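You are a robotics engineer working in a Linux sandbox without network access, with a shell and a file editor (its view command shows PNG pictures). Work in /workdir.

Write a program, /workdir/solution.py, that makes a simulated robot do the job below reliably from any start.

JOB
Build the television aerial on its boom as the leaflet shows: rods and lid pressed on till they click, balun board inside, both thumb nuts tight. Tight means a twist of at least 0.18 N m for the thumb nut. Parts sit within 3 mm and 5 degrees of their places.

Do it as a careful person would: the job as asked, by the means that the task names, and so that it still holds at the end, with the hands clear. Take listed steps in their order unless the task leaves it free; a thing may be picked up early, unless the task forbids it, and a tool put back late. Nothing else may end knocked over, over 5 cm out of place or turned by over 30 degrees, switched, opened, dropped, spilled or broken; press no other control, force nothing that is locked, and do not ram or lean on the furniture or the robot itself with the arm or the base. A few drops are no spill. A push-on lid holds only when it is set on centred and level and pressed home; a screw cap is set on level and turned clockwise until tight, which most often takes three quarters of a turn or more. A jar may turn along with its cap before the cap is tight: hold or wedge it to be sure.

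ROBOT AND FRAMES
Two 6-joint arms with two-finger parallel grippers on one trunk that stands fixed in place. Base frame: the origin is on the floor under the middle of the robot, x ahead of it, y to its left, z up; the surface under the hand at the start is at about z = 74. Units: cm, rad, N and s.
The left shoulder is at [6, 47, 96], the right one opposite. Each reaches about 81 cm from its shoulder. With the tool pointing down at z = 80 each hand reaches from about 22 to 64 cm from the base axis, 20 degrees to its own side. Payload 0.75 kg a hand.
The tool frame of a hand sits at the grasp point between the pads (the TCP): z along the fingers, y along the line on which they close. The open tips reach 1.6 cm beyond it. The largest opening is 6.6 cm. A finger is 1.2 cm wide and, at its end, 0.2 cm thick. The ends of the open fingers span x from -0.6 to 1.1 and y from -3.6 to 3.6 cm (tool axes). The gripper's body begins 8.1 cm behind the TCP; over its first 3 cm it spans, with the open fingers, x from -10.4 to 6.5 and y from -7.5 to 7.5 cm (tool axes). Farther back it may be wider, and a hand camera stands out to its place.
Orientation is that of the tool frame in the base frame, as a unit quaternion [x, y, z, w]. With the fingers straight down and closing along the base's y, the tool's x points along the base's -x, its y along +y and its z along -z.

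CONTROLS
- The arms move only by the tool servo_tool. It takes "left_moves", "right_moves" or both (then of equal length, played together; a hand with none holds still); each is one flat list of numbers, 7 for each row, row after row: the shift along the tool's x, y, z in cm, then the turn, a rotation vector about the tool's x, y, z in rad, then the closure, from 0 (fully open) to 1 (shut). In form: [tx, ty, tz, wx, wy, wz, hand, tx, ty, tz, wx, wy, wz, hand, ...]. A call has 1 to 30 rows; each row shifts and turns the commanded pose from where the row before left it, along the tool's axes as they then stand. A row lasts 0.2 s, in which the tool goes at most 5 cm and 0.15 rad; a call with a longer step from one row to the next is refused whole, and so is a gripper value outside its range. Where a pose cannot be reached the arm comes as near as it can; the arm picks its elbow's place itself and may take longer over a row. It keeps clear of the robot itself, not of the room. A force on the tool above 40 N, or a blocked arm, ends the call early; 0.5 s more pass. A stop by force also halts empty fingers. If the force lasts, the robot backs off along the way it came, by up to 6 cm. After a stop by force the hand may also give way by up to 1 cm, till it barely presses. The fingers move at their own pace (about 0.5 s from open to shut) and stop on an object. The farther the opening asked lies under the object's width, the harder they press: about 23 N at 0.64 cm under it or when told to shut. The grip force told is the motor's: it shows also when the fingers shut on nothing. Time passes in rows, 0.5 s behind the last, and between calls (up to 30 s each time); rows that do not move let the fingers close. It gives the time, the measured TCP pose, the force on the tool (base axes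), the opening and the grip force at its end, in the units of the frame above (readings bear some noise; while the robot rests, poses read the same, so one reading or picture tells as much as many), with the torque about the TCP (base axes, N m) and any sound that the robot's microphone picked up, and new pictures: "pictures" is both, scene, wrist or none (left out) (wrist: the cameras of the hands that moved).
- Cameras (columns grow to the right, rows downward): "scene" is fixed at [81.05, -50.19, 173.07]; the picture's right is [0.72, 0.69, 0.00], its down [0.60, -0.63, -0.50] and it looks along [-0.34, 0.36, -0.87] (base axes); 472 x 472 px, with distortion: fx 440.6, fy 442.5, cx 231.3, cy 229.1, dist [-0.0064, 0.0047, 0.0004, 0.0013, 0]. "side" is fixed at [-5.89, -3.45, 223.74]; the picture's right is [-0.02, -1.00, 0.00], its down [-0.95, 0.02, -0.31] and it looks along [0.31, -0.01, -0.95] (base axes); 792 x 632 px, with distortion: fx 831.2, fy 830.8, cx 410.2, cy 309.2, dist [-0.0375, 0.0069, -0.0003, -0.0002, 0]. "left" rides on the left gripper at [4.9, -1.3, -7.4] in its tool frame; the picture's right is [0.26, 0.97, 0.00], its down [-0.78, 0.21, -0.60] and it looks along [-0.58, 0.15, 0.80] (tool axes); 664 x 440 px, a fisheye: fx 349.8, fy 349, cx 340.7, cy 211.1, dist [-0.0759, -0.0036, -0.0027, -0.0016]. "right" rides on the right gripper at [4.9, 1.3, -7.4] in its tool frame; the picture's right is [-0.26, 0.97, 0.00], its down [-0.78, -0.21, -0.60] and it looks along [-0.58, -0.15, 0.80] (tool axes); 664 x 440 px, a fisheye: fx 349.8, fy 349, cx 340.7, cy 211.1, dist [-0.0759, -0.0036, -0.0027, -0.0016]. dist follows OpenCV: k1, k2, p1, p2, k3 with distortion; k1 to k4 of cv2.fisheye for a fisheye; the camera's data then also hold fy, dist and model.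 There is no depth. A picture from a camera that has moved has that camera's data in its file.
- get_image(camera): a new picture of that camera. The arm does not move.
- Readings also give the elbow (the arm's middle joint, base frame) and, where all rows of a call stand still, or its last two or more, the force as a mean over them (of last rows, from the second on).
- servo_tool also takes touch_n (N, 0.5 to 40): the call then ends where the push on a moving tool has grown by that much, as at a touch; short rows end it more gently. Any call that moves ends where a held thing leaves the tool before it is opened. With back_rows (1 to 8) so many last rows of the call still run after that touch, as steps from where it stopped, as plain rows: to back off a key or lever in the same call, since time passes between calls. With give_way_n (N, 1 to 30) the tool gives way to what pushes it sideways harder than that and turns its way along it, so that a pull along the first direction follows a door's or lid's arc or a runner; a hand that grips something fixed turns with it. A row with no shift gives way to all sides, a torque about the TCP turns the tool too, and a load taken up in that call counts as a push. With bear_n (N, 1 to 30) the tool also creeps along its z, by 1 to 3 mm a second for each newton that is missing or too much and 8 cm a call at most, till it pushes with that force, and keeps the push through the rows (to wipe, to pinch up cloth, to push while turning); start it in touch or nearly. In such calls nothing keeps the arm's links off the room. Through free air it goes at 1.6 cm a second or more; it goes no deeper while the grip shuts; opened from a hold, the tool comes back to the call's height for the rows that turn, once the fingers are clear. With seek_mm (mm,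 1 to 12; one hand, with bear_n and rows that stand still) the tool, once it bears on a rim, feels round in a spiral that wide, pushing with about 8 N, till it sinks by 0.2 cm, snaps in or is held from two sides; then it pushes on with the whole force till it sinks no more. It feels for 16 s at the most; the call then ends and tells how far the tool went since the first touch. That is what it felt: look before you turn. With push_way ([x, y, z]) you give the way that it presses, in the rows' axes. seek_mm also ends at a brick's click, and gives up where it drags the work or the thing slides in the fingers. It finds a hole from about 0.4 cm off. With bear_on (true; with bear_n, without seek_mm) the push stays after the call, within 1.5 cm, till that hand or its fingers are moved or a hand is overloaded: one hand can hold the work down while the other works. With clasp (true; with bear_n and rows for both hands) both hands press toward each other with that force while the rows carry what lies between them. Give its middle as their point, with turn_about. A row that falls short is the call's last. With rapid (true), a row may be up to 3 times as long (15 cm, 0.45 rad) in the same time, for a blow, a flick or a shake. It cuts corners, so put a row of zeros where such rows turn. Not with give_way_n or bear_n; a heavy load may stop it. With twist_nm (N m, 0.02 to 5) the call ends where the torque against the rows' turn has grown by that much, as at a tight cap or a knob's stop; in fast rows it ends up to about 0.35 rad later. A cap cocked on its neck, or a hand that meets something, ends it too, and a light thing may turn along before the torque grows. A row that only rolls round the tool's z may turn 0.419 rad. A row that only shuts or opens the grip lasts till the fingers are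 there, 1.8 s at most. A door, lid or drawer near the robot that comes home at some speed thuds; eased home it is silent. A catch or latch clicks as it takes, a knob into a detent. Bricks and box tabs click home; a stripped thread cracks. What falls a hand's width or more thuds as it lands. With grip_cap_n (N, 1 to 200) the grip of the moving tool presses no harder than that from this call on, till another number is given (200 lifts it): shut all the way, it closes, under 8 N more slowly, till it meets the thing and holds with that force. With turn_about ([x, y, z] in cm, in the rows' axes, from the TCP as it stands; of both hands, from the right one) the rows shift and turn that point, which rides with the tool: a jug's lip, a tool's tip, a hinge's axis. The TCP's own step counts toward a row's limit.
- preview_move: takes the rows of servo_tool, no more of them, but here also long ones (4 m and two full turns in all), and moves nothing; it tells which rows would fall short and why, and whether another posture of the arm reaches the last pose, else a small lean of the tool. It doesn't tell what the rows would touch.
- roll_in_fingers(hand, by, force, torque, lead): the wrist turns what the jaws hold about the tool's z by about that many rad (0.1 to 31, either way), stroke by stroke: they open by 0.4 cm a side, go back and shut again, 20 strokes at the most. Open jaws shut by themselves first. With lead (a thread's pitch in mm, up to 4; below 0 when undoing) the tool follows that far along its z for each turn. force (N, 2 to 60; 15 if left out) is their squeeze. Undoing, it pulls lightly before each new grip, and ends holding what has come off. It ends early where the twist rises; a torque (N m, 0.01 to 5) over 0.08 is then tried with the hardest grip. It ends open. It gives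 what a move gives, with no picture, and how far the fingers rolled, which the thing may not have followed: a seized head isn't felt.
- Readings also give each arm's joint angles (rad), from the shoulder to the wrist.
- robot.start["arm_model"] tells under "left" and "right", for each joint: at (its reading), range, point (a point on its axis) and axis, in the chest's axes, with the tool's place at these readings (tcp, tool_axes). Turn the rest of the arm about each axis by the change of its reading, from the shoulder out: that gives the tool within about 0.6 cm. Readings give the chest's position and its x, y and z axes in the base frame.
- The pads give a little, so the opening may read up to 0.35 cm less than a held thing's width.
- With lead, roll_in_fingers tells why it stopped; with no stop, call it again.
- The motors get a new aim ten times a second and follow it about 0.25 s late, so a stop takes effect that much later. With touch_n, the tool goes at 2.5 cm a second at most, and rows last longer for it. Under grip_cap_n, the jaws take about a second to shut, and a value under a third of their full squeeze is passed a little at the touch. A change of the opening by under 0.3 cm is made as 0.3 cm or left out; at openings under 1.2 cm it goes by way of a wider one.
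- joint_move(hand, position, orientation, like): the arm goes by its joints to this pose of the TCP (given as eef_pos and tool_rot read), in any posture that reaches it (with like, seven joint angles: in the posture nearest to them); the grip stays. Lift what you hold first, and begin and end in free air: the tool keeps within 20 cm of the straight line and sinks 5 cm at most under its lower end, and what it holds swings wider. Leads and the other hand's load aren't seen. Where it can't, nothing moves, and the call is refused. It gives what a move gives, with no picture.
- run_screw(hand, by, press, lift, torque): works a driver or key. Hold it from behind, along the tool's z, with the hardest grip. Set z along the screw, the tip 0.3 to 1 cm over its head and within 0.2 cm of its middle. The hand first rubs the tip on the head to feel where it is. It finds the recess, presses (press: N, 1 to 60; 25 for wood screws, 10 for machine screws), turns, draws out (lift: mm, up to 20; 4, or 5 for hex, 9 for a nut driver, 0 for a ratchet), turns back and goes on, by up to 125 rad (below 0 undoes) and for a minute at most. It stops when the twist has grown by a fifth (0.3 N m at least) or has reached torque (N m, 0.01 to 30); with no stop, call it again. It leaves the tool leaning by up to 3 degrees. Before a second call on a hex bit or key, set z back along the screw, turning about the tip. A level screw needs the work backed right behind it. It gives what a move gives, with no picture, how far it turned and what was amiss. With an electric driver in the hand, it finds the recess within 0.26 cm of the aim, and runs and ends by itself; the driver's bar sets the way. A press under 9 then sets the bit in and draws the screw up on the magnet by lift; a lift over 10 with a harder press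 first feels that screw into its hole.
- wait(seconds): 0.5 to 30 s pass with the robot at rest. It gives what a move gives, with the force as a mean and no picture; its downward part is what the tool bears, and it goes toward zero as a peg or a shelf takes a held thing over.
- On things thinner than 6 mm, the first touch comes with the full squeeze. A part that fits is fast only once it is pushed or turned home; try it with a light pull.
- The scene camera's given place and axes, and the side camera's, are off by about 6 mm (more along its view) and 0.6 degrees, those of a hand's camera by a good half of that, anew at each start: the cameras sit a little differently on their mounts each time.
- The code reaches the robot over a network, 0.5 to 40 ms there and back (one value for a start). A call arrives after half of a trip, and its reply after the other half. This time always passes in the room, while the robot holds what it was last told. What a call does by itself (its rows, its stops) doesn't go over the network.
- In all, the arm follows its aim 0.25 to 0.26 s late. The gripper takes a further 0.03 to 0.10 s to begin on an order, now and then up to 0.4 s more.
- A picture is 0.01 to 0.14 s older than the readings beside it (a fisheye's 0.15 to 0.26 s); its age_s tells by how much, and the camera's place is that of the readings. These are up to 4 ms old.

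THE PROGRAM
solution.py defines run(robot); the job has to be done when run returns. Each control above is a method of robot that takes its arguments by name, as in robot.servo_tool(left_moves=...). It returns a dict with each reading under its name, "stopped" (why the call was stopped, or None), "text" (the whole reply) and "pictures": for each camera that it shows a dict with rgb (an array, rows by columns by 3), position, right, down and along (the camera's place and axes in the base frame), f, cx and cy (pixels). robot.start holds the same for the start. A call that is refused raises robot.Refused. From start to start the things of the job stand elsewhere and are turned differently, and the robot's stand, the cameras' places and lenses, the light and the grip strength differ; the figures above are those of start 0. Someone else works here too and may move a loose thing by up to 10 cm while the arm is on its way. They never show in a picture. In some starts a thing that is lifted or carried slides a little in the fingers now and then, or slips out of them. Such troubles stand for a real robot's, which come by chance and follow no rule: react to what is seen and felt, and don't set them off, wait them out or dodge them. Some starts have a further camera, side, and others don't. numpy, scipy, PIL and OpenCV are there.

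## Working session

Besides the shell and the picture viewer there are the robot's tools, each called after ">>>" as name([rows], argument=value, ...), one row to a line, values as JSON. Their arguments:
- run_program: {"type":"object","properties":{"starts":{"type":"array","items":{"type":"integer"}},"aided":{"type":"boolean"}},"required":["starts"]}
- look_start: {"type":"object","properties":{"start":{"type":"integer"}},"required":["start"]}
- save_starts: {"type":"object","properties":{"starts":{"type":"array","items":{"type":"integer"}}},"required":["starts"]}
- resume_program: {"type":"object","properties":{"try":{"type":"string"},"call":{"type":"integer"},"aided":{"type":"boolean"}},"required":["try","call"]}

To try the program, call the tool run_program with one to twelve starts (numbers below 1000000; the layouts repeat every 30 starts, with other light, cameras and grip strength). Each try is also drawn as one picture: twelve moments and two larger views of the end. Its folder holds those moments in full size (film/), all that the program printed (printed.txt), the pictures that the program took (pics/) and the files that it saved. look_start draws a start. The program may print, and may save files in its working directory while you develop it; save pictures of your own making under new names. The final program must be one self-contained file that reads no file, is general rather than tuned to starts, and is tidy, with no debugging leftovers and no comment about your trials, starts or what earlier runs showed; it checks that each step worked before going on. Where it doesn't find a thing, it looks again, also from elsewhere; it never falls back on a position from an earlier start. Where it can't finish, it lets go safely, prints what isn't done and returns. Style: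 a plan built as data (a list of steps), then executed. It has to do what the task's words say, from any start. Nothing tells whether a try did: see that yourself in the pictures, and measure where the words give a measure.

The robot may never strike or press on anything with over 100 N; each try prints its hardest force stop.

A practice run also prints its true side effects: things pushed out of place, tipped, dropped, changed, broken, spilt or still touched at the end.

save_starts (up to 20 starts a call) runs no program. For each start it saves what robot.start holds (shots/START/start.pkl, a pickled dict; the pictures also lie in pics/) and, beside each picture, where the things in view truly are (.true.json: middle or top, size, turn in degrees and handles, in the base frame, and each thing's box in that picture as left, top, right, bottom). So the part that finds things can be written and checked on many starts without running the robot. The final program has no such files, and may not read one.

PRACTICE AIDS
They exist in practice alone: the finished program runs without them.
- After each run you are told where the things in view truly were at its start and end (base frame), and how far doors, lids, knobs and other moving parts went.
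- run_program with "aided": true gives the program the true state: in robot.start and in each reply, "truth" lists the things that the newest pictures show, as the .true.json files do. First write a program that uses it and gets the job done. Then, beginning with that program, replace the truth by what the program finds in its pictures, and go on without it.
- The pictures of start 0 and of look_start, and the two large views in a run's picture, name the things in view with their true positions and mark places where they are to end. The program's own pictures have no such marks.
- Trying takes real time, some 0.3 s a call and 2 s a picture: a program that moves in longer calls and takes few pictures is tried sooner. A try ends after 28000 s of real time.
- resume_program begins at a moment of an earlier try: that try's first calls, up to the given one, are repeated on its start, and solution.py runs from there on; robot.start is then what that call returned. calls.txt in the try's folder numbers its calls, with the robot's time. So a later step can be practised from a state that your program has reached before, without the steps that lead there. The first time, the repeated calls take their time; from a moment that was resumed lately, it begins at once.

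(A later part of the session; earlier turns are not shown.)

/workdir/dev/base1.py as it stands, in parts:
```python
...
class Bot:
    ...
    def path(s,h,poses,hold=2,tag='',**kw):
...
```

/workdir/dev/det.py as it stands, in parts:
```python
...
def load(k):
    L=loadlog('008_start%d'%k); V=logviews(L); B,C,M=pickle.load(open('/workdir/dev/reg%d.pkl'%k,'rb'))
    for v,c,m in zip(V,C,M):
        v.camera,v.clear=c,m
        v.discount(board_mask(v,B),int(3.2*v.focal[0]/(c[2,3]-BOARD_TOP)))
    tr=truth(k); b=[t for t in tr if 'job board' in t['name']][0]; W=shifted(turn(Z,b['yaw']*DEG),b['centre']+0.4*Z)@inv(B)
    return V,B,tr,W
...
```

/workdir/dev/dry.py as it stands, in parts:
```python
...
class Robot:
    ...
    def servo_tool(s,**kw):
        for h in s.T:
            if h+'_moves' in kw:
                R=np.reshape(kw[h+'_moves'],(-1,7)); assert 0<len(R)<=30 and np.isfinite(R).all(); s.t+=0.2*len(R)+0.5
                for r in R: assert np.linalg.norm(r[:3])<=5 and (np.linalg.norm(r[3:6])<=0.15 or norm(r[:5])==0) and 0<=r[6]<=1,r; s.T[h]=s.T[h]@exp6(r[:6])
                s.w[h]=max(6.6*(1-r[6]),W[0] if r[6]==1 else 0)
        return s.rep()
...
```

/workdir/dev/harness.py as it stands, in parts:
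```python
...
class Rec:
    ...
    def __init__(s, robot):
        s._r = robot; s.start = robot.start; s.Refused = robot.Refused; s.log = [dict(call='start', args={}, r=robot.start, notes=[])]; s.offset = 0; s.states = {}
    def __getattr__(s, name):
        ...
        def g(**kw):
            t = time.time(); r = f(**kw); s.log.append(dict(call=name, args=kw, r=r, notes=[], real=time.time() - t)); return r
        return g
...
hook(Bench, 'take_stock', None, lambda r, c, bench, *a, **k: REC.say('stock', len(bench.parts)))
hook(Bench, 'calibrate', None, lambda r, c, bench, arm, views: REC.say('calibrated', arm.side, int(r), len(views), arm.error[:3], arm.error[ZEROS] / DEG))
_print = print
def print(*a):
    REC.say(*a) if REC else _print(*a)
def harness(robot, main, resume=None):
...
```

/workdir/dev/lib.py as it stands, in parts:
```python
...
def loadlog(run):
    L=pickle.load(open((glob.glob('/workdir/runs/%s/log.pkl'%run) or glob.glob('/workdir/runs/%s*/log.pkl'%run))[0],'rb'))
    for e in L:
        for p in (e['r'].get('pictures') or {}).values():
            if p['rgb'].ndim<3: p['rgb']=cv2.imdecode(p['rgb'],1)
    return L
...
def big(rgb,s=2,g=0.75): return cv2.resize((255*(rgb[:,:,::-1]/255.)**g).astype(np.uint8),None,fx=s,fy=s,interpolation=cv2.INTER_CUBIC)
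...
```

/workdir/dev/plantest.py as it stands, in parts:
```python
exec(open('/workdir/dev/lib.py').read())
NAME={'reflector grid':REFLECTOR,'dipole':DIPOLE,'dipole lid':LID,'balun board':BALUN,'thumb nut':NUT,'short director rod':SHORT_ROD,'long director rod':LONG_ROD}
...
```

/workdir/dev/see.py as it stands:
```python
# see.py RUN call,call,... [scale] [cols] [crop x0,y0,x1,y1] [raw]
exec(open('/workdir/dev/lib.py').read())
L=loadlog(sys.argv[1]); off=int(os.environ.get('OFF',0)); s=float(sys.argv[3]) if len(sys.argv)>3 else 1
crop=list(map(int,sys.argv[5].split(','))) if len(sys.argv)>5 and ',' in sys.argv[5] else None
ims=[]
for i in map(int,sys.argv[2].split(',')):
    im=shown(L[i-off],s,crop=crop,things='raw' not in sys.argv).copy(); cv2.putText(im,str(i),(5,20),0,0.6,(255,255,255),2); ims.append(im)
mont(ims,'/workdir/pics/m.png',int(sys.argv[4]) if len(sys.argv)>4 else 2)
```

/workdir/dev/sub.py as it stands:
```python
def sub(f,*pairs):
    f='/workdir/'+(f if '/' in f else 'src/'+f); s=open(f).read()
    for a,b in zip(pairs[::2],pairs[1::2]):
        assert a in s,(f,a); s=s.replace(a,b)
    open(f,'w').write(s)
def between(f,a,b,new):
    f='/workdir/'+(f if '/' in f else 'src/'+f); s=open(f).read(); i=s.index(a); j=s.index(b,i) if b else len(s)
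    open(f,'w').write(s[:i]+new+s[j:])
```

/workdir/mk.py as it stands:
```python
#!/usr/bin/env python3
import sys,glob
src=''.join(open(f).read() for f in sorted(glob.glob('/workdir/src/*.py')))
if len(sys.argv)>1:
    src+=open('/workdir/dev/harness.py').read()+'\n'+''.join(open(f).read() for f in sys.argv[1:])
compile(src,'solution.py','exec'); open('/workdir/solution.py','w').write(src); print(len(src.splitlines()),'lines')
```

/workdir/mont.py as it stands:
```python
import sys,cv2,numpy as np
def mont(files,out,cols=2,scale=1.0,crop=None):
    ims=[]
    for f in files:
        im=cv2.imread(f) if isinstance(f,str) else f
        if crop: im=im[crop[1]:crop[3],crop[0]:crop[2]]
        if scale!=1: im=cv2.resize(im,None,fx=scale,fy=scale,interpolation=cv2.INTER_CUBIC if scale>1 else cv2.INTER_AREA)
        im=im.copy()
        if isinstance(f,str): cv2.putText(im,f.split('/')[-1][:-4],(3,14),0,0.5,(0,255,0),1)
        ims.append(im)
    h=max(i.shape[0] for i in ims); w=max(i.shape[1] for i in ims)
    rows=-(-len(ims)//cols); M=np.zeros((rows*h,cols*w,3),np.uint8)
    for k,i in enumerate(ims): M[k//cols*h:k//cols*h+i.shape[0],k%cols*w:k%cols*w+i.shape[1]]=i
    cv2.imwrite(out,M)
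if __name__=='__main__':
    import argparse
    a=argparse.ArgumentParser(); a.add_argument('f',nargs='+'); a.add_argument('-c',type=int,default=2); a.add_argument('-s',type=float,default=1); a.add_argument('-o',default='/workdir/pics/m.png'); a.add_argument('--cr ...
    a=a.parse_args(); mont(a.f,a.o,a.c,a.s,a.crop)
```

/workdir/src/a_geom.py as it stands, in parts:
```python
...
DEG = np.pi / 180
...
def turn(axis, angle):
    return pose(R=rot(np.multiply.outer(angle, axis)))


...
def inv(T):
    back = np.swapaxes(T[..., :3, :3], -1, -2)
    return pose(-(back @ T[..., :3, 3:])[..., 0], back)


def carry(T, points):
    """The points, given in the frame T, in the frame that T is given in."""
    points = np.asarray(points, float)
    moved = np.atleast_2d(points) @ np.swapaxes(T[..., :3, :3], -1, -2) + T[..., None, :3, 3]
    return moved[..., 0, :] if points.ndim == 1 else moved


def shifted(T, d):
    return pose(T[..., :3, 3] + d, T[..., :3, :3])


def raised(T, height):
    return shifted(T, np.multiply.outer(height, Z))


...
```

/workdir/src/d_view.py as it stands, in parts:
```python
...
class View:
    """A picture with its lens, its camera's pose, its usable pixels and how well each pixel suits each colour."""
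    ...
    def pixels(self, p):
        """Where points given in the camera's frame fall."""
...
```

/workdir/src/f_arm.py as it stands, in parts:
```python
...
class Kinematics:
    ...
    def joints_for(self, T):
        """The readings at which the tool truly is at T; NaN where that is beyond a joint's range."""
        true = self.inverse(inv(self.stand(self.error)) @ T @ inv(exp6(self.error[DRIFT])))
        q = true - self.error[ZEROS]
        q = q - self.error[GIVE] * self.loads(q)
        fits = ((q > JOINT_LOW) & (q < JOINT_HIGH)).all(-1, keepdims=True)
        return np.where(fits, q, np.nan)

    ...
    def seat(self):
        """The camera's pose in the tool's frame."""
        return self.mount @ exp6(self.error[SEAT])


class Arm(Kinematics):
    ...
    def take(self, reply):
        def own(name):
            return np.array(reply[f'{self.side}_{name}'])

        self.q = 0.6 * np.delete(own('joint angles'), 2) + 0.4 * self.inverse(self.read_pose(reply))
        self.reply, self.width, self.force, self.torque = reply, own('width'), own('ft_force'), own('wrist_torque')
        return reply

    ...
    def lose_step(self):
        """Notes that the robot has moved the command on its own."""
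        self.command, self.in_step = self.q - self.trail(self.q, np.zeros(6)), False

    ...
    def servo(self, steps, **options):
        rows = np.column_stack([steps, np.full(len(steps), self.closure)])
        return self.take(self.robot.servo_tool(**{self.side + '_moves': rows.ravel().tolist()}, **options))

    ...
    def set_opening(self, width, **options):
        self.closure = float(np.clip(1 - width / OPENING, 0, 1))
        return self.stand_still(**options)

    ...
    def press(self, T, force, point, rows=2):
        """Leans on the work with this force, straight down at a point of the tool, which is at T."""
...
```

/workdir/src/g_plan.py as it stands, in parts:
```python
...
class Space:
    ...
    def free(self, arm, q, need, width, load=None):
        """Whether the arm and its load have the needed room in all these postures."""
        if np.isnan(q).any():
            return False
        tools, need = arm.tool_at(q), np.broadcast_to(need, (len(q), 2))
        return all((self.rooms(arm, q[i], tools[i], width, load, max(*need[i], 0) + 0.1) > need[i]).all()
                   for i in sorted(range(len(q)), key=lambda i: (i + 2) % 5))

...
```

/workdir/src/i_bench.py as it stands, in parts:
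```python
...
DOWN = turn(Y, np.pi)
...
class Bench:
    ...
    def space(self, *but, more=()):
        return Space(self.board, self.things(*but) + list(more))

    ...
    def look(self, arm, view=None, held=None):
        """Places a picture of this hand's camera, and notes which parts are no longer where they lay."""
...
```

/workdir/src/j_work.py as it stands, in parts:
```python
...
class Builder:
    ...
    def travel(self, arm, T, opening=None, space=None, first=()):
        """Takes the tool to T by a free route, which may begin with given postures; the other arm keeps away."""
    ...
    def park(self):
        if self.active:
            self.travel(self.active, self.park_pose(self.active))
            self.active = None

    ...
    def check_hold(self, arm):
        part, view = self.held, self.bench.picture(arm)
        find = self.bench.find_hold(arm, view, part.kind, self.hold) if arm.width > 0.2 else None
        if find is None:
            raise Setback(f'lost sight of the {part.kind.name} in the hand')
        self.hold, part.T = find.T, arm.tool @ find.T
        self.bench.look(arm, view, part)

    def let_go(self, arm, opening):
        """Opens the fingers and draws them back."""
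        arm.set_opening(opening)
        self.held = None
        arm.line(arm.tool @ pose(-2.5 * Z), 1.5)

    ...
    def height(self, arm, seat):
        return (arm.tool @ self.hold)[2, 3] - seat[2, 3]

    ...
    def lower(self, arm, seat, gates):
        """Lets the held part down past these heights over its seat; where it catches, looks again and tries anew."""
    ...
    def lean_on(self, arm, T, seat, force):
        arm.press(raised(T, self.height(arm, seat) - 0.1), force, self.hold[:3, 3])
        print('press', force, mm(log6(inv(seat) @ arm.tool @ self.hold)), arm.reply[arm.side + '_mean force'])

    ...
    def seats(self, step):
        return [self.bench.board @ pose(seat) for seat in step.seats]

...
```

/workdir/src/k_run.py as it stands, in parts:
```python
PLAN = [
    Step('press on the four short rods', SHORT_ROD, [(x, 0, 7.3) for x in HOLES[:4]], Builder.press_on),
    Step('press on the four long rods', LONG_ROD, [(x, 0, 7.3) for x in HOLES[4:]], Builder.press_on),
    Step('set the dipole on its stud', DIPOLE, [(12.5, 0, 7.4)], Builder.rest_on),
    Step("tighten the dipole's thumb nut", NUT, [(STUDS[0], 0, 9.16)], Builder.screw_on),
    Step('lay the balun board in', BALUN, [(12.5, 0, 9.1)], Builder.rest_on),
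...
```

```bash
cd /workdir && cat > dev/tr.py <<'E'
# tr.py RUN [from] [to] [-q]: compact trace
import sys,re,glob
a=[x for x in sys.argv[1:] if x!='-q']; lo=int(a[1]) if len(a)>1 else 0; hi=int(a[2]) if len(a)>2 else 10**6; last=''
for f in sorted(glob.glob('/workdir/runs/%s/trace.txt'%a[0]) or glob.glob('/workdir/runs/%s*/trace.txt'%a[0])):
    print('==',f.split('/')[-2])
    for l in open(f):
        l=re.sub(r'np.float64\((-?\d+\.\d{0,2})\d*\)',r'\1',l.rstrip()).replace('-0.0','0').replace('0.0 ','0 '); w=l.split()
        if w and w[0].isdigit() and not lo<=int(w[0])<=hi: continue
        if len(w)>2 and w[2]=='stock' and w[2:]==last: continue
        last=w[2:]
        if '-q' in sys.argv and len(w)>2 and (w[2] in('PICK','above','below','press','reg','calibrated','SOUND','FITTED','stroke') and ':' not in l or w[2] in('exact','hold') and w[3] not in('False','None')): continue
        print(l[:260])
E
python3 dev/tr.py 016_start4 30 | grep -v "exact True"
```

```text
== 016_start4
33 78 calibrated right 1294 6 [ 1.27 -1.18  0.11] [ 0.46 -0.11  0.08 -2.54 -0.73  4.14]
34 84 stock 14
34 84 PICK dipole left at [52. 27.] lean 9 9 w 5.0 to [35. -6. 75.]
44 108   hold [1.2 0.2 -0.1|0.2 0.9 -0.2] sup 0.85 fill 0.98 n 422 w 4.95
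47 113 PICK dipole right at [35. -6.] lean 0 0 w 2.6 to [ 48. -22.  82.]
59 136   hold [-0.2 0.1 -0.5|0.1 0 -0.7] sup 0.85 fill 0.83 n 216 w 2.57
62 139 above [0.1 -0.3 21.3|0.2 0.1 0]
63 140 below [-0.2 -0.6 13.3|0.1 0.1 -0.1] [0.9 0.1 0.7]
65 143 press 2 [-0.4 -0.2 1.6|0 0.1 -0.1] [-1.03, -0.23, 5.29]
68 146 FITTED [3.4 3.4 0.8|-15.1 0.4 -3.8] (0.24, 270.28, 0.78)
68 146 PICK thumb nut right at [ 34. -57.] lean 39 50 w 2.56 to [36. -6. 76.]
77 171   hold [0.6 0.1 0.3|0.3 -0.4 0.2] sup 0.82 fill 0.92 n 92 w 2.42
82 176 PICK thumb nut left at [36. -6.] lean 49 40 w 2.56 to [ 35. -14.  75.]
94 202   hold [-0.4 -0.1 -0.1|0 0.4 0] sup 0.85 fill 0.65 n 49 w 2.41
99 208 PICK thumb nut right at [ 36. -14.] lean 0 0 w 2.56 to [ 48. -26.  84.]
112 229   hold [0.6 0.1 0.4|0.1 -0.3 0] sup 0.88 fill 0.86 n 64 w 2.41
114 231 above [-0.2 0.2 17.4|-0.1 0.2 0.0]
115 232 at 1.2 [0.2 -0.4 12.6|0.1 0.2 0.1] [-0.2 -1.   0. ]
116 234 at 0.8 [-0.3 -0.2 9.3|0.1 0 0.2] [-0.8 -1.4  1.4]
117 235 press 3 [0.1 -0.9 7.2|-0.1 -0.1 0.1] [-1.86, -0.9, 3.07]
119 296 rolled [-1.8 2.7 14.5|-1.0 -0.3 0.1] [ 0.4 -0.4  0.2] [0.01 0.01 0.03] 6.6 [ 0.49  0.47  1.48  0.05  1.23 -0.1 ] ['t: 295.8', 'fingers rolled: 6.301', 'strokes: 4']
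121 352 rolled [-1.1 1.0 13.3|-1.2 -0.5 0.2] [-2.3 -0.5 -0.4] [01 09  0.  ] 6.55 [ 0.49  0.47  1.48  0.05  1.23 -0.1 ] ['t: 351.8', 'fingers rolled: 6.301', 'strokes: 4']
123 388 STOP it turns too hard, or the strokes slip, at about 0.18 N m
123 388 rolled [0.4 -1.3 7.2|-1.1 -0.4 2.2] [-0.6 -1.2 -0.2] [0.03 0.06 0.05] 3.85 [ 0.49  0.47  1.51  0.05  1.2  -0.13] ['t: 388.4', 'fingers rolled: 5.934', 'strokes: 5', 'stopped: it turns too hard, or the strokes slip, at about 0.18 N m']
127 392 FITTED [0 0.6 5.8|4.5 0.9 -0.1] (0.88, 54.53, 0.89)
127 392 PICK balun board left at [48. 37.] lean 20 9 w 2.6 to [36. -5. 75.]
138 411   hold [0.1 0.1 -0.1|0 -0.4 0.1] sup 0.91 fill 0.79 n 131 w 2.5
143 417 PICK balun board right at [36. -5.] lean 0 0 w 2.6 to [ 48. -22.  84.]
155 438   hold [-0.1 0 0|-0.1 -0.2 0.4] sup 0.96 fill 0.54 n 129 w 2.5
161 443 above [-1.1 0.3 14.5|0.2 0.1 0.1]
162 444 below [1.3 -1.3 3.0|-0.4 -0.3 0.0] [-0.4 -0.2  1.8]
164 446 press 2 [0.8 0.6 1.2|0.1 0 -0.1] [0.65, 0.18, 10.17]
167 450 FITTED [0.8 3.8 1.7|-6.2 0.9 3.4] (0.39, 72.98, 0.49)
167 450 PICK lid left at [31. 24.] lean 2 0 w 5.0 to [36.  1. 75.]
180 468   hold [0.8 0.1 0.5|-0.5 2.9 -0.2] sup 0.97 fill 0.96 n 155 w 4.9
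185 474 PICK lid right at [35.  2.] lean 9 9 w 5.8 to [ 48. -22.  84.]
196 498   hold None w 5.7
196 498 press on the lid: lost sight of the lid in the hand
197 499   hold None w 5.7
199 508 STOP stopped in row 16 (right hand): the force on the tool changed by as much as was asked; the commanded pose now lies on the row's line, as far along as the tool got
206 521 stock 14
206 521 PICK lid right at [38. -6.] lean 0 0 w 5.8 to [ 48. -22.  84.]
218 543   hold [-0.8 0.1 -0.1|-0.2 -0.5 0.3] sup 0.95 fill 0.50 n 166 w 5.7
224 548 above [0.1 -0.6 9.7|-0.1 0.1 -0.1]
225 549 below [-0.7 1.0 7.1|0.4 0.1 -0.1] [ 0.1 -0.9  9.5]
226 553 felt [-0.3 0 3.6|0.1 -0.1 -0.3] [ 4.1  0.2 -1.4]
228 556 press 6 [-0.5 0.1 2.3|0.2 0.1 0] [1.31, 1.06, 8.83]
229 557 SOUND heard snap
229 557 press 14 [0.2 0.5 1.5|0.2 0 0] [-0.22, -0.55, 15.16]
233 561 FITTED [0.4 0.2 2.1|0.3 -0.3 -0.1] (0.96, 141.32, 0.55)
233 561 PICK reflector right at [ 50. -42.] lean 0 0 w 1.7 to [ 48. -30.  78.]
244 577   hold [0 -0.4 -0.1|0.2 -0.3 0.0] sup 0.52 fill 0.72 n 284 w 1.74
247 579 above [0 -0.3 55.6|-0.1 0 0.1]
248 581 below [1.9 -0.5 48.7|-0.2 0.1 -0.3] [ 1.5 -0.3  1.5]
254 586 above [1.6 -0.8 20.6|-0.1 -0.2 -0.1]
255 587 below [0.3 -0.7 12.0|-0.3 -0.2 0.1] [0.2 0.5 0.6]
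257 590 press 2 [0.4 -1.0 0.4|-0.2 -0.1 0.1] [0.29, -0.25, 3.97]
260 593 FITTED [1.0 -1.3 6.0|-0.6 -1.3 -2.8] (0.52, 257.09, 0.74)
```

```bash
cd /workdir && export OMP_NUM_THREADS=1 && python3 dev/see.py 016_start0 162,164,195,317,458,477 0.75 3 80,0,584,330
```

```text
(no output)
```

View /workdir/pics/m.png

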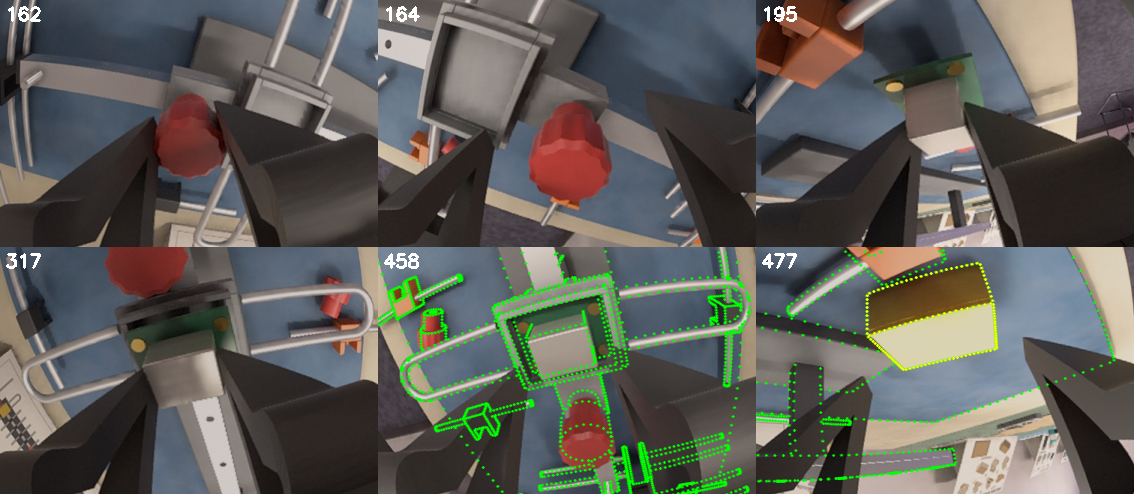

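```bash
cd /workdir && python3 - <<'E'
import cv2
im=cv2.imread('runs/016_start4/film.png'); print(im.shape)
h=im.shape[0]
cv2.imwrite('pics/m.png',im[int(h*0.5):])
E
python3 - <<'E'
import json
d=json.load(open('/workdir/shots/4/pics/000_scene.true.json')); print([k for k in d], d['things'][0]); print([t for t in d['things'] if 'nut' in t['name']][:1]); print({k:str(v)[:600] for k,v in d.items() if k!='things'})
E
```

```text
(1000, 1280, 3)
['time_s', 'things'] {'name': 'dipole', 'centre': [50.5, 26.9, 76.2], 'size': [8.2, 22.6, 2.8], 'yaw': -90.0, 'tilt': 0, 'foot_top_z': [74.8, 77.6], 'box': [279, 343, 352, 423]}
[{'name': 'thumb nut', 'centre': [32.7, -55.6, 75.7], 'size': [2.6, 2.6, 3.4], 'yaw': -78.0, 'tilt': 180, 'foot_top_z': [74.0, 77.4], 'box': [133, 145, 142, 158]}]
{'time_s': '0.0'}
```

View /workdir/pics/m.png

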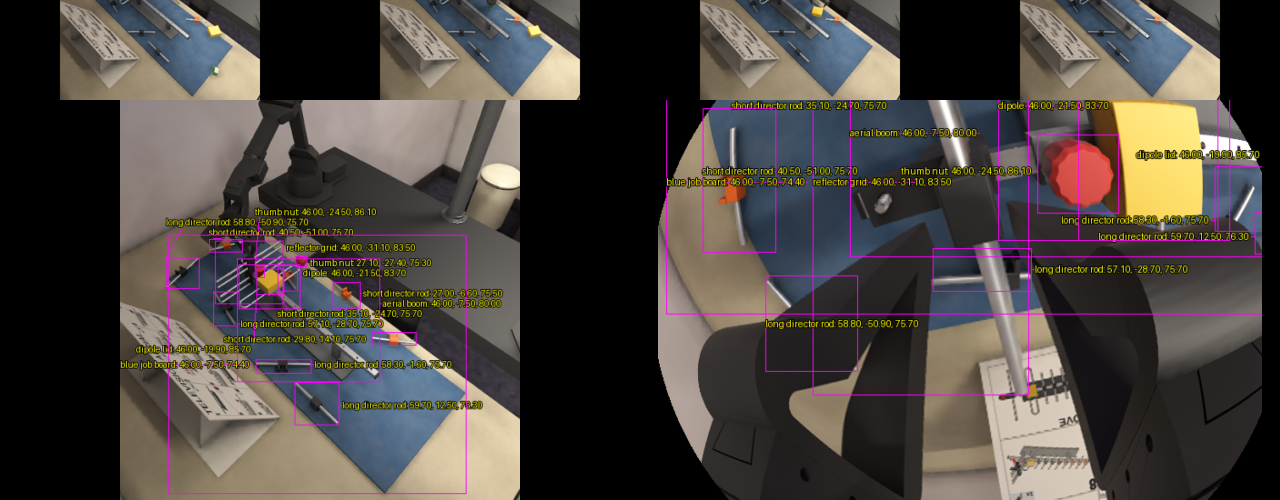

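```bash
cd /workdir && export OMP_NUM_THREADS=1 && python3 - <<'E'
exec(open('/workdir/dev/lib.py').read())
L=loadlog('016_start4'); ims=[]
for i in (68,127,155,167,196,218,233,244):
    e=L[i]; N={}
    for n in e['notes']: N.update(n)
    v=View(e['r']['pictures']['right'])
    if 'camera' not in N: continue
    c=v.pixels(carry(inv(N['camera'])@N['board'],[17,0,10.])).astype(int); x0,y0=np.clip(c-70,0,[524,300])
    im=big(v.rgb,2.6,.6)[int(y0*2.6):int(y0*2.6)+364,int(x0*2.6):int(x0*2.6)+364].copy(); cv2.putText(im,str(i),(5,20),0,0.6,(255,255,255),2); ims.append(im)
mont(ims,'pics/m.png',4)
E
```

```text
(no output)
```

View /workdir/pics/m.png

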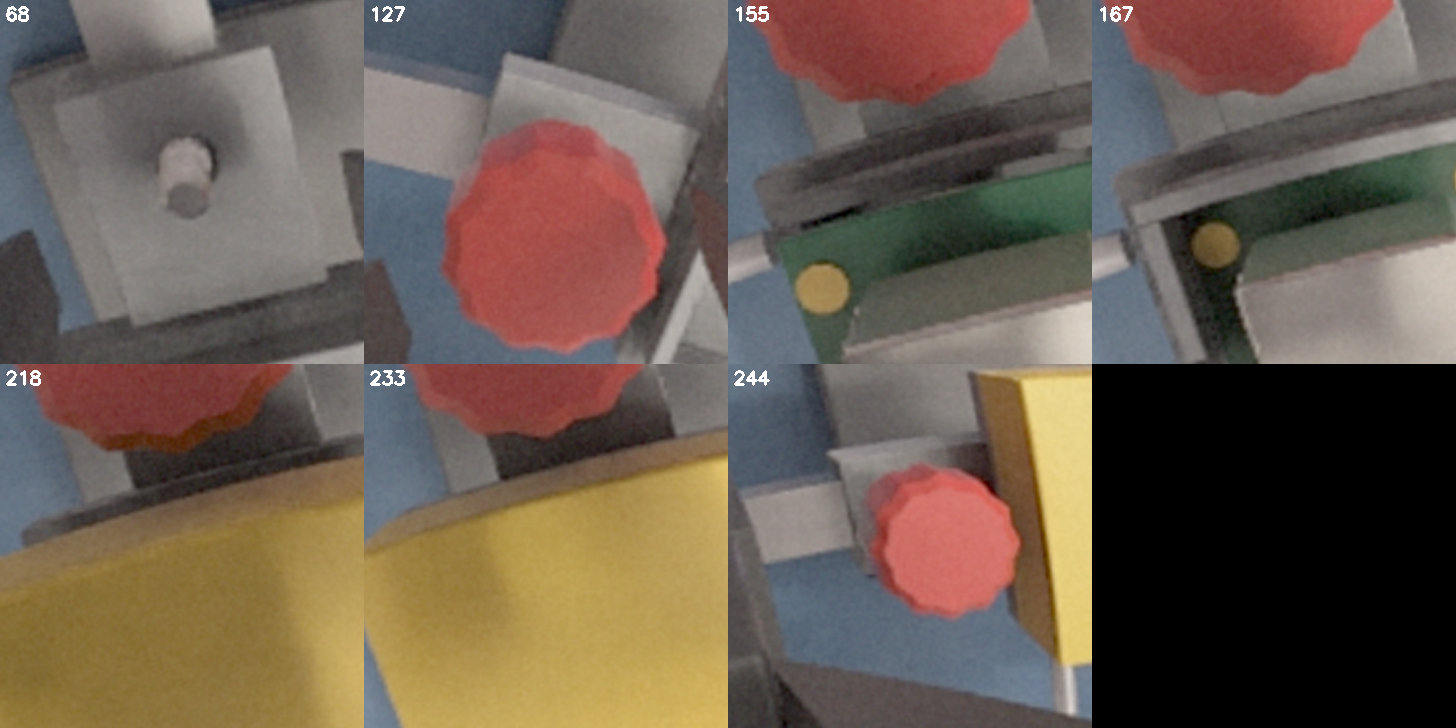

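```bash
cd /workdir && export OMP_NUM_THREADS=1 && python3 - <<'E'
import pickle
S=pickle.load(open('runs/016_start4/states.pkl','rb')); print({k:v['at'] for k,v in S.items()})
import sys; sys.path.append('dev')
from sub import *
sub('dev/harness.py',"            t = time.time(); r = f(**kw);","            if s.log[-1]['r'].get('t', 0) > s.limit: raise SystemExit('time cap')\n            t = time.time(); r = f(**kw);","s.offset = 0; s.states = {}","s.offset = 0; s.states = {}; s.limit = 2200")
E
cat > dev/exp5.py <<'E'
def run(robot):
    def main(b):
        arm = b.active; seat = b.seats(PLAN[3])[0]; b.check_hold(arm)
        T = b.lower(arm, seat, [1.4]); b.lean_on(arm, T, seat, 2)
        def say(*a): print(*a, 'h %.2f' % b.height(arm, seat), 'q6 %.3f' % arm.q[5], 'lag %.3f' % (arm.command[5] - arm.q[5]), 'M', arm.torque[2], 'F', arm.force, 'w', arm.width, arm.reply['right_grip_force'], arm.reply['stopped'], arm.reply.get('heard'))
        def roll(a, step=.4, **o):
            n = int(np.ceil(abs(a) / step)); r = arm.servo(np.tile([0, 0, 0, 0, 0, a / n], (n, 1)), **o); arm.command[5] += a * arm.sign
            if r['stopped']: arm.command[5] = arm.q[5]
            return r['stopped']
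        for k in range(16):
            s = roll(np.pi / 2, .2, twist_nm=0.1); say('turn', k)
            if s: break
            if k == 0: arm.press(arm.tool, 0, b.hold[:3, 3])
            arm.set_opening(3.4); roll(-np.pi / 2); arm.set_opening(0)
        for k in range(14):
            roll(0.03); say('more', k)
        arm.set_opening(3.4); say('open'); arm.lose_step(); b.held.T = raised(seat, .4); b.held.fitted = True; b.let_go(arm, 3.4); b.park()
        a = b.arms[1]
        for hd in (0, 30):
            R = turn(Z, hd * DEG) @ turn(Y, -20 * DEG) @ turn(Z, np.pi) @ DOWN; gaze = R[:3, :3] @ a.mount[:3, 2]
            for flip in (0, 1):
                R2 = R @ turn(Z, flip * np.pi); gaze = R2[:3, :3] @ a.mount[:3, 2]
                W = shifted(R2, seat[:3, 3] + [-11, 0, 5.5] - carry(R2, a.mount[:3, 3]))
                if gaze[0] > .5 and b.bench.space().free(a, a.joints_for(W[None]), .5, 6.6): b.travel(a, W, 6.6); b.bench.look(a); print('looked')
    harness(robot, main, ('016_start4', 111))
E
./mk.py dev/exp5.py
```

```text
{34: 'advance', 43: 'hold', 47: 'advance', 58: 'hold', 68: 'advance', 76: 'hold', 82: 'advance', 93: 'hold', 99: 'advance', 111: 'hold', 127: 'advance', 137: 'hold', 143: 'advance', 154: 'hold', 167: 'advance', 179: 'hold', 185: 'advance', 195: 'hold', 196: 'hold', 206: 'advance', 217: 'hold', 233: 'advance', 243: 'hold', 260: 'end'}
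1978 lines
```

>>> resume_program(try="016_start4", call=111)

```text
start 4: the program ran to its end; ended at 357 s after 90 calls; force stops 0; side effects: none; picture: runs/017_start4/film.png
truly, at the start (base frame, cm): dipole middle [50.5, 26.9, 76.2], turned -90.0 degrees; balun board middle [46.6, 38.3, 75.7], turned 117.0 degrees; reflector grid middle [49.0, -42.3, 80.2], turned -90.0 degrees; short director rod middle [29.8, 14.1, 75.7], turned 34.0 degrees; short director rod middle [27.0, -6.6, 75.5], turned 172.0 degrees; short director rod middle [35.1, -24.7, 75.7], turned -17.0 degrees; short director rod middle [40.5, -51.0, 75.7], turned 70.0 degrees; long director rod middle [59.7, 12.5, 76.3], turned 0.0 degrees; long director rod middle [58.3, -1.6, 75.7], turned -139.0 degrees; long director rod middle [57.1, -28.7, 75.7], turned -15.0 degrees; long director rod middle [58.8, -50.9, 75.7], turned 101.0 degrees; dipole lid middle [29.5, 25.7, 76.1], turned -123.0 degrees; thumb nut middle [32.7, -55.6, 75.7], turned -78.0 degrees; thumb nut middle [27.1, -27.4, 75.3], turned -180.0 degrees; aerial boom middle [46.0, -7.5, 80.0], turned -90.0 degrees; blue job board middle [46.0, -7.5, 74.4], turned -90.0 degrees
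truly, at the end (base frame, cm): dipole middle [46.0, -21.6, 83.7], turned -90.0 degrees; balun board middle [46.6, 38.3, 75.7], turned 116.0 degrees; reflector grid middle [49.0, -42.4, 80.2], turned -90.0 degrees; short director rod middle [29.8, 14.1, 75.7], turned 34.0 degrees; short director rod middle [27.0, -6.6, 75.5], turned 172.0 degrees; short director rod middle [35.1, -24.7, 75.7], turned -17.0 degrees; short director rod middle [40.5, -51.0, 75.7], turned 70.0 degrees; long director rod middle [59.7, 12.5, 76.3], turned 0.0 degrees; long director rod middle [58.3, -1.6, 75.7], turned -139.0 degrees; long director rod middle [57.1, -28.7, 75.7], turned -15.0 degrees; long director rod middle [58.8, -50.9, 75.7], turned 101.0 degrees; dipole lid middle [29.5, 25.7, 76.1], turned -123.0 degrees; thumb nut middle [46.0, -24.5, 86.0], turned 58.0 degrees; thumb nut middle [27.1, -27.4, 75.3], turned -180.0 degrees
```

```bash
cd /workdir && python3 dev/tr.py 017
```

```text
== 017_start4
112 229   hold [0.6 0.1 0.4|0.1 -0.4 0] sup 0.87 fill 0.86 n 64 w 2.41
114 231 above [0 0.2 17.1|-0.1 0.1 -0.1]
115 232 below [0.3 0.6 11.2|0.3 0.2 0.0] [-0.8 -0.7  3.7]
116 236 felt [-0.1 -0.5 8.6|-0.1 -0.3 0.1] [ 0.9  1.2 -1. ]
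117 237 press 2 [0.4 -0.5 7.4|-0.1 -0.3 0.1] [-1.66, -1.46, 4.0]
118 240 turn 0 h 0.64 q6 1.459 lag 0.017 M 0.08 F [-0.6  0.3  5.7] w 2.41 23.5 None None
123 247 turn 1 h 0.47 q6 1.450 lag 0.009 M 0.1 F [ 1.  -0.2  5.7] w 2.41 23.1 None None
127 254 turn 2 h 0.44 q6 1.447 lag 0.012 M 0.08 F [-1.4 -0.4  0.5] w 2.41 23.5 None None
131 260 turn 3 h 0.35 q6 1.445 lag 0.014 M 0.06 F [ 0.5  0.6 -0.1] w 2.41 23.8 None None
135 267 turn 4 h 0.37 q6 1.448 lag 0.011 M 0.1 F [-1.4 -1.7  0.5] w 2.42 23.2 None None
139 273 turn 5 h 0.36 q6 1.443 lag 0.016 M 0.08 F [-0.1 -0.1  1.4] w 2.42 23.3 None None
143 279 turn 6 h 0.29 q6 1.444 lag 0.014 M 0.05 F [0.6 0.5 0. ] w 2.42 22.7 None None
147 286 turn 7 h 0.26 q6 1.452 lag 0.007 M 0.08 F [ 2.4  0.5 -0.1] w 2.42 22.8 None None
151 292 turn 8 h 0.27 q6 1.446 lag 0.013 M 0.05 F [ 0.8  0.1 -0.6] w 2.42 22.9 None None
155 299 turn 9 h 0.27 q6 1.444 lag 0.015 M 0.07 F [-0.3 -0.8 -0.4] w 2.43 23.5 None None
159 305 turn 10 h 0.26 q6 1.450 lag 0.009 M 0.04 F [-0.2 -0.6  0.5] w 2.43 23.1 None None
163 312 turn 11 h 0.26 q6 1.444 lag 0.015 M 0.06 F [0.2 0.5 0.6] w 2.43 23.2 None None
167 318 turn 12 h 0.25 q6 1.450 lag 0.009 M 0.06 F [2.1 0.3 0.6] w 2.43 23.1 None None
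171 325 turn 13 h 0.23 q6 1.452 lag 0.007 M 0.05 F [ 0.5  0.  -0.1] w 2.41 23.3 None None
175 331 turn 14 h 0.22 q6 1.450 lag 0.009 M 0.08 F [-1.  -0.2  0.5] w 2.41 23.0 None None
179 338 turn 15 h 0.17 q6 1.448 lag 0.011 M 0.07 F [0.9 1.6 0.5] w 2.42 23.3 None None
183 342 more 0 h 0.19 q6 085 lag 0.003 M 0.04 F [-2.1 -1.   0.7] w 2.42 23.2 None None
184 342 more 1 h 0.19 q6 070 lag 0.018 M 0.1 F [-1.4 -1.  -0.4] w 2.42 23.0 None None
185 343 more 2 h 0.19 q6 028 lag 0.006 M 0.11 F [-0.1  0.2  0.4] w 2.42 22.8 None None
186 344 more 3 h 0.19 q6 0.004 lag 0.004 M 0.04 F [-1.6 -1.1  0. ] w 2.42 23.4 None None
187 344 more 4 h 0.18 q6 0.033 lag 0.005 M 0.07 F [2.3 1.  2.1] w 2.42 22.4 None None
188 345 more 5 h 0.19 q6 0.065 lag 0.003 M 0.08 F [-1.4 -0.5  0.2] w 2.42 22.4 None None
189 346 more 6 h 0.19 q6 0.096 lag 0.002 M 0.11 F [-2.   0.3  0.8] w 2.42 23.4 None None
190 347 more 7 h 0.18 q6 0.116 lag 0.013 M 0.12 F [1.2 1.  1.6] w 2.4 22.6 None None
191 347 more 8 h 0.19 q6 0.150 lag 0.008 M 0.06 F [-1.4 -0.3  0. ] w 2.4 23.0 None None
192 348 more 9 h 0.18 q6 0.180 lag 0.008 M 0.08 F [2.6 0.8 1.6] w 2.4 22.7 None None
193 349 more 10 h 0.19 q6 0.204 lag 0.014 M 0.11 F [-1.7 -1.2  0. ] w 2.4 23.1 None None
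194 349 more 11 h 0.19 q6 0.246 lag 0.002 M 0.06 F [-1.2 -0.6 -0.4] w 2.4 22.5 None None
195 350 more 12 h 0.18 q6 0.272 lag 0.006 M 0.11 F [0.3 0.4 0.7] w 2.4 23.0 None None
196 351 more 13 h 0.19 q6 0.304 lag 0.004 M 0.08 F [-1.  -0.4 -0.2] w 2.4 23.0 None None
197 352 open h 0.18 q6 0.305 lag 0.004 M 0.04 F [2.  1.2 0.4] w 3.4 0 None None
```

```bash
cd /workdir && export OMP_NUM_THREADS=1 && cat > dev/exp5.py <<'E'
def run(robot):
    def main(b):
        arm = b.active; seat = b.seats(PLAN[3])[0]; b.check_hold(arm)
        T = b.lower(arm, seat, [1.4]); b.lean_on(arm, T, seat, 2)
        def say(*a): print(*a, 'h %.2f' % b.height(arm, seat), 'q6 %.3f' % arm.q[5], 'lag %.3f' % (arm.command[5] - arm.q[5]), 'M', arm.torque[2], 'F', arm.force, 'w', arm.width, arm.reply['right_grip_force'], arm.reply['stopped'], arm.reply.get('heard'))
        def roll(a, step=.4, **o):
            n = int(np.ceil(abs(a) / step)); r = arm.servo(np.tile([0, 0, 0, 0, 0, a / n], (n, 1)), **o); arm.command[5] += a * arm.sign
            if r['stopped']: arm.command[5] = arm.q[5]
            return r['stopped']
        def regrip(a):
            n = int(np.ceil(abs(a) / .4)); c = 1 - 3.4 / 6.6
            arm.take(robot.servo_tool(right_moves=[0] * 6 + [c] + [0, 0, 0, 0, 0, a / n, c] * n + [0] * 6 + [c] + [0] * 6 + [1])); arm.command[5] += a
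        roll(2.4, .3); say('first'); arm.press(arm.tool, 0, b.hold[:3, 3])
        for k in range(14):
            regrip(-2.3 - arm.command[5])
            s = roll(4.71, .4 if k < 4 else .2, twist_nm=0.1); say('turn', k, 't', arm.reply['t'])
            if s: break
        if arm.q[5] > 2: regrip(-1.5)
        for k in range(12):
            roll(0.04); say('more', k)
        arm.set_opening(3.4); say('open'); arm.lose_step(); b.held.T = seat; b.held.fitted = True; b.let_go(arm, 3.4)
        b.bench.look(arm)
    harness(robot, main, ('016_start4', 111))
E
./mk.py dev/exp5.py
```

```text
1976 lines
```

>>> resume_program(try="016_start4", call=111)

```text
start 4: the program ran to its end; ended at 329 s after 40 calls; force stops 0; side effects: none; picture: runs/018_start4/film.png
truly, at the start (base frame, cm): dipole middle [50.5, 26.9, 76.2], turned -90.0 degrees; balun board middle [46.6, 38.3, 75.7], turned 117.0 degrees; reflector grid middle [49.0, -42.3, 80.2], turned -90.0 degrees; short director rod middle [29.8, 14.1, 75.7], turned 34.0 degrees; short director rod middle [27.0, -6.6, 75.5], turned 172.0 degrees; short director rod middle [35.1, -24.7, 75.7], turned -17.0 degrees; short director rod middle [40.5, -51.0, 75.7], turned 70.0 degrees; long director rod middle [59.7, 12.5, 76.3], turned 0.0 degrees; long director rod middle [58.3, -1.6, 75.7], turned -139.0 degrees; long director rod middle [57.1, -28.7, 75.7], turned -15.0 degrees; long director rod middle [58.8, -50.9, 75.7], turned 101.0 degrees; dipole lid middle [29.5, 25.7, 76.1], turned -123.0 degrees; thumb nut middle [32.7, -55.6, 75.7], turned -78.0 degrees; thumb nut middle [27.1, -27.4, 75.3], turned -180.0 degrees; aerial boom middle [46.0, -7.5, 80.0], turned -90.0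 degrees; blue job board middle [46.0, -7.5, 74.4], turned -90.0 degrees
truly, at the end (base frame, cm): dipole middle [45.9, -21.6, 83.7], turned -90.0 degrees; balun board middle [46.6, 38.3, 75.7], turned 116.0 degrees; reflector grid middle [49.0, -42.4, 80.2], turned -90.0 degrees; short director rod middle [29.8, 14.1, 75.7], turned 34.0 degrees; short director rod middle [27.0, -6.6, 75.5], turned 172.0 degrees; short director rod middle [35.1, -24.7, 75.7], turned -17.0 degrees; short director rod middle [40.5, -51.0, 75.7], turned 70.0 degrees; long director rod middle [59.7, 12.5, 76.3], turned 0.0 degrees; long director rod middle [58.3, -1.6, 75.7], turned -139.0 degrees; long director rod middle [57.1, -28.7, 75.7], turned -15.0 degrees; long director rod middle [58.8, -50.9, 75.7], turned 101.0 degrees; dipole lid middle [29.5, 25.7, 76.1], turned -123.0 degrees; thumb nut middle [45.9, -24.5, 85.8], turned 49.0 degrees; thumb nut middle [27.1, -27.4, 75.3], turned -180.0 degrees; aerial boom middle [46.0, -7.5, 80.0], turned -90.0 degrees; blue job board middle [46.0, -7.5, 74.4], turned -90.0 degrees
```

```bash
cd /workdir && python3 dev/tr.py 018 | cut -c1-200
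```

```text
== 018_start4
112 229   hold [0.7 0.1 0.4|0.1 -0.4 0] sup 0.88 fill 0.86 n 64 w 2.41
114 231 above [0 0.1 17.4|0 0.2 -0.1]
115 232 below [0.3 0.6 11.4|0.4 0.3 0] [-0.7 -0.3  4.1]
116 236 felt [0.2 0.4 9.4|0.1 -0.2 0.2] [ 2.4  2.  -0.5]
117 237 press 2 [0.4 -0.6 7.4|-0.1 -0.3 0.2] [-1.96, -1.34, 3.26]
118 239 first h 0.67 q6 2.289 lag 0.016 M 0.08 F [-1.7 -0.4  1.5] w 2.41 23.5 None None
120 249 turn 0 t 249.2 h 0.37 q6 2.396 lag 0.014 M 0.06 F [2.8 1.6 2.3] w 2.44 22.6 None None
121 259 turn 1 t 258.6 h 0.29 q6 2.399 lag 0.011 M 0.06 F [ 0.7  0.4 -0.4] w 2.43 22.7 None None
122 267 turn 2 t 267.4 h 0.26 q6 2.396 lag 0.014 M 0.06 F [-1.6 -1.   2.2] w 2.43 23.1 None None
123 275 turn 3 t 275.1 h 0.20 q6 2.396 lag 0.014 M 0.07 F [3.1 0.3 0.7] w 2.43 22.8 None None
124 286 turn 4 t 285.7 h 0.15 q6 2.395 lag 0.015 M 0.11 F [0.7 0.4 0.5] w 2.42 23.1 None None
125 297 turn 5 t 297.4 h 0.08 q6 2.395 lag 0.015 M 0.07 F [ 0.8 -0.9  0.7] w 2.42 23.0 None None
126 308 turn 6 t 308.2 h 0.07 q6 2.395 lag 0.015 M 0.12 F [ 0.2 -0.6  0.4] w 2.42 22.8 None None
127 316 STOP stopped in row 13 (right hand): the torque grew by the amount asked; the commanded pose is now the measured one
127 316 turn 7 t 316.5 h 0.09 q6 0.087 lag 0.000 M -0.19 F [1.1 1.6 1. ] w 2.42 23.3 stopped in row 13 (right hand): the torque grew by the amount asked; the commanded pose is now the measured one Non
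128 317 more 0 h 0.07 q6 0.101 lag 0.026 M 0.24 F [2.  0.6 1.3] w 2.41 23.4 None None
129 318 more 1 h 0.07 q6 0.137 lag 0.031 M 0.27 F [-0.3 -0.4 -0.5] w 2.41 22.8 None None
130 319 more 2 h 0.09 q6 0.182 lag 0.025 M 0.25 F [-2.3 -1.2  0.2] w 2.41 22.9 None None
131 319 more 3 h 0.09 q6 0.214 lag 0.034 M 0.33 F [ 0.5 -1.5 -0.5] w 2.41 22.5 None None
132 320 more 4 h 0.09 q6 0.254 lag 0.033 M 0.35 F [-0.6 -0.3 -0.1] w 2.42 22.9 None None
133 321 more 5 h 0.07 q6 0.284 lag 0.043 M 0.43 F [1.4 0.1 2.6] w 2.42 22.9 None None
134 322 more 6 h 0.09 q6 0.331 lag 0.036 M 0.43 F [-1.  -0.8  0.5] w 2.42 22.9 None None
135 322 more 7 h 0.07 q6 0.375 lag 0.033 M 0.42 F [2.1 0.7 3.5] w 2.42 23.0 None None
136 323 more 8 h 0.07 q6 0.405 lag 0.042 M 0.43 F [ 1.1 -1.   0.9] w 2.43 22.9 None None
137 324 more 9 h 0.07 q6 0.449 lag 0.038 M 0.45 F [ 0.6 -0.8  0.5] w 2.43 23.1 None None
138 324 more 10 h 0.07 q6 0.499 lag 0.028 M 0.38 F [ 0.  -1.3  2.4] w 2.46 22.4 None None
139 325 more 11 h 0.07 q6 0.530 lag 0.037 M 0.42 F [2.6 1.7 2. ] w 2.46 22.8 None None
140 326 open h 0.06 q6 0.546 lag 0.021 M 0.02 F [ 3.   1.3 -0.4] w 3.46 0 None None
```

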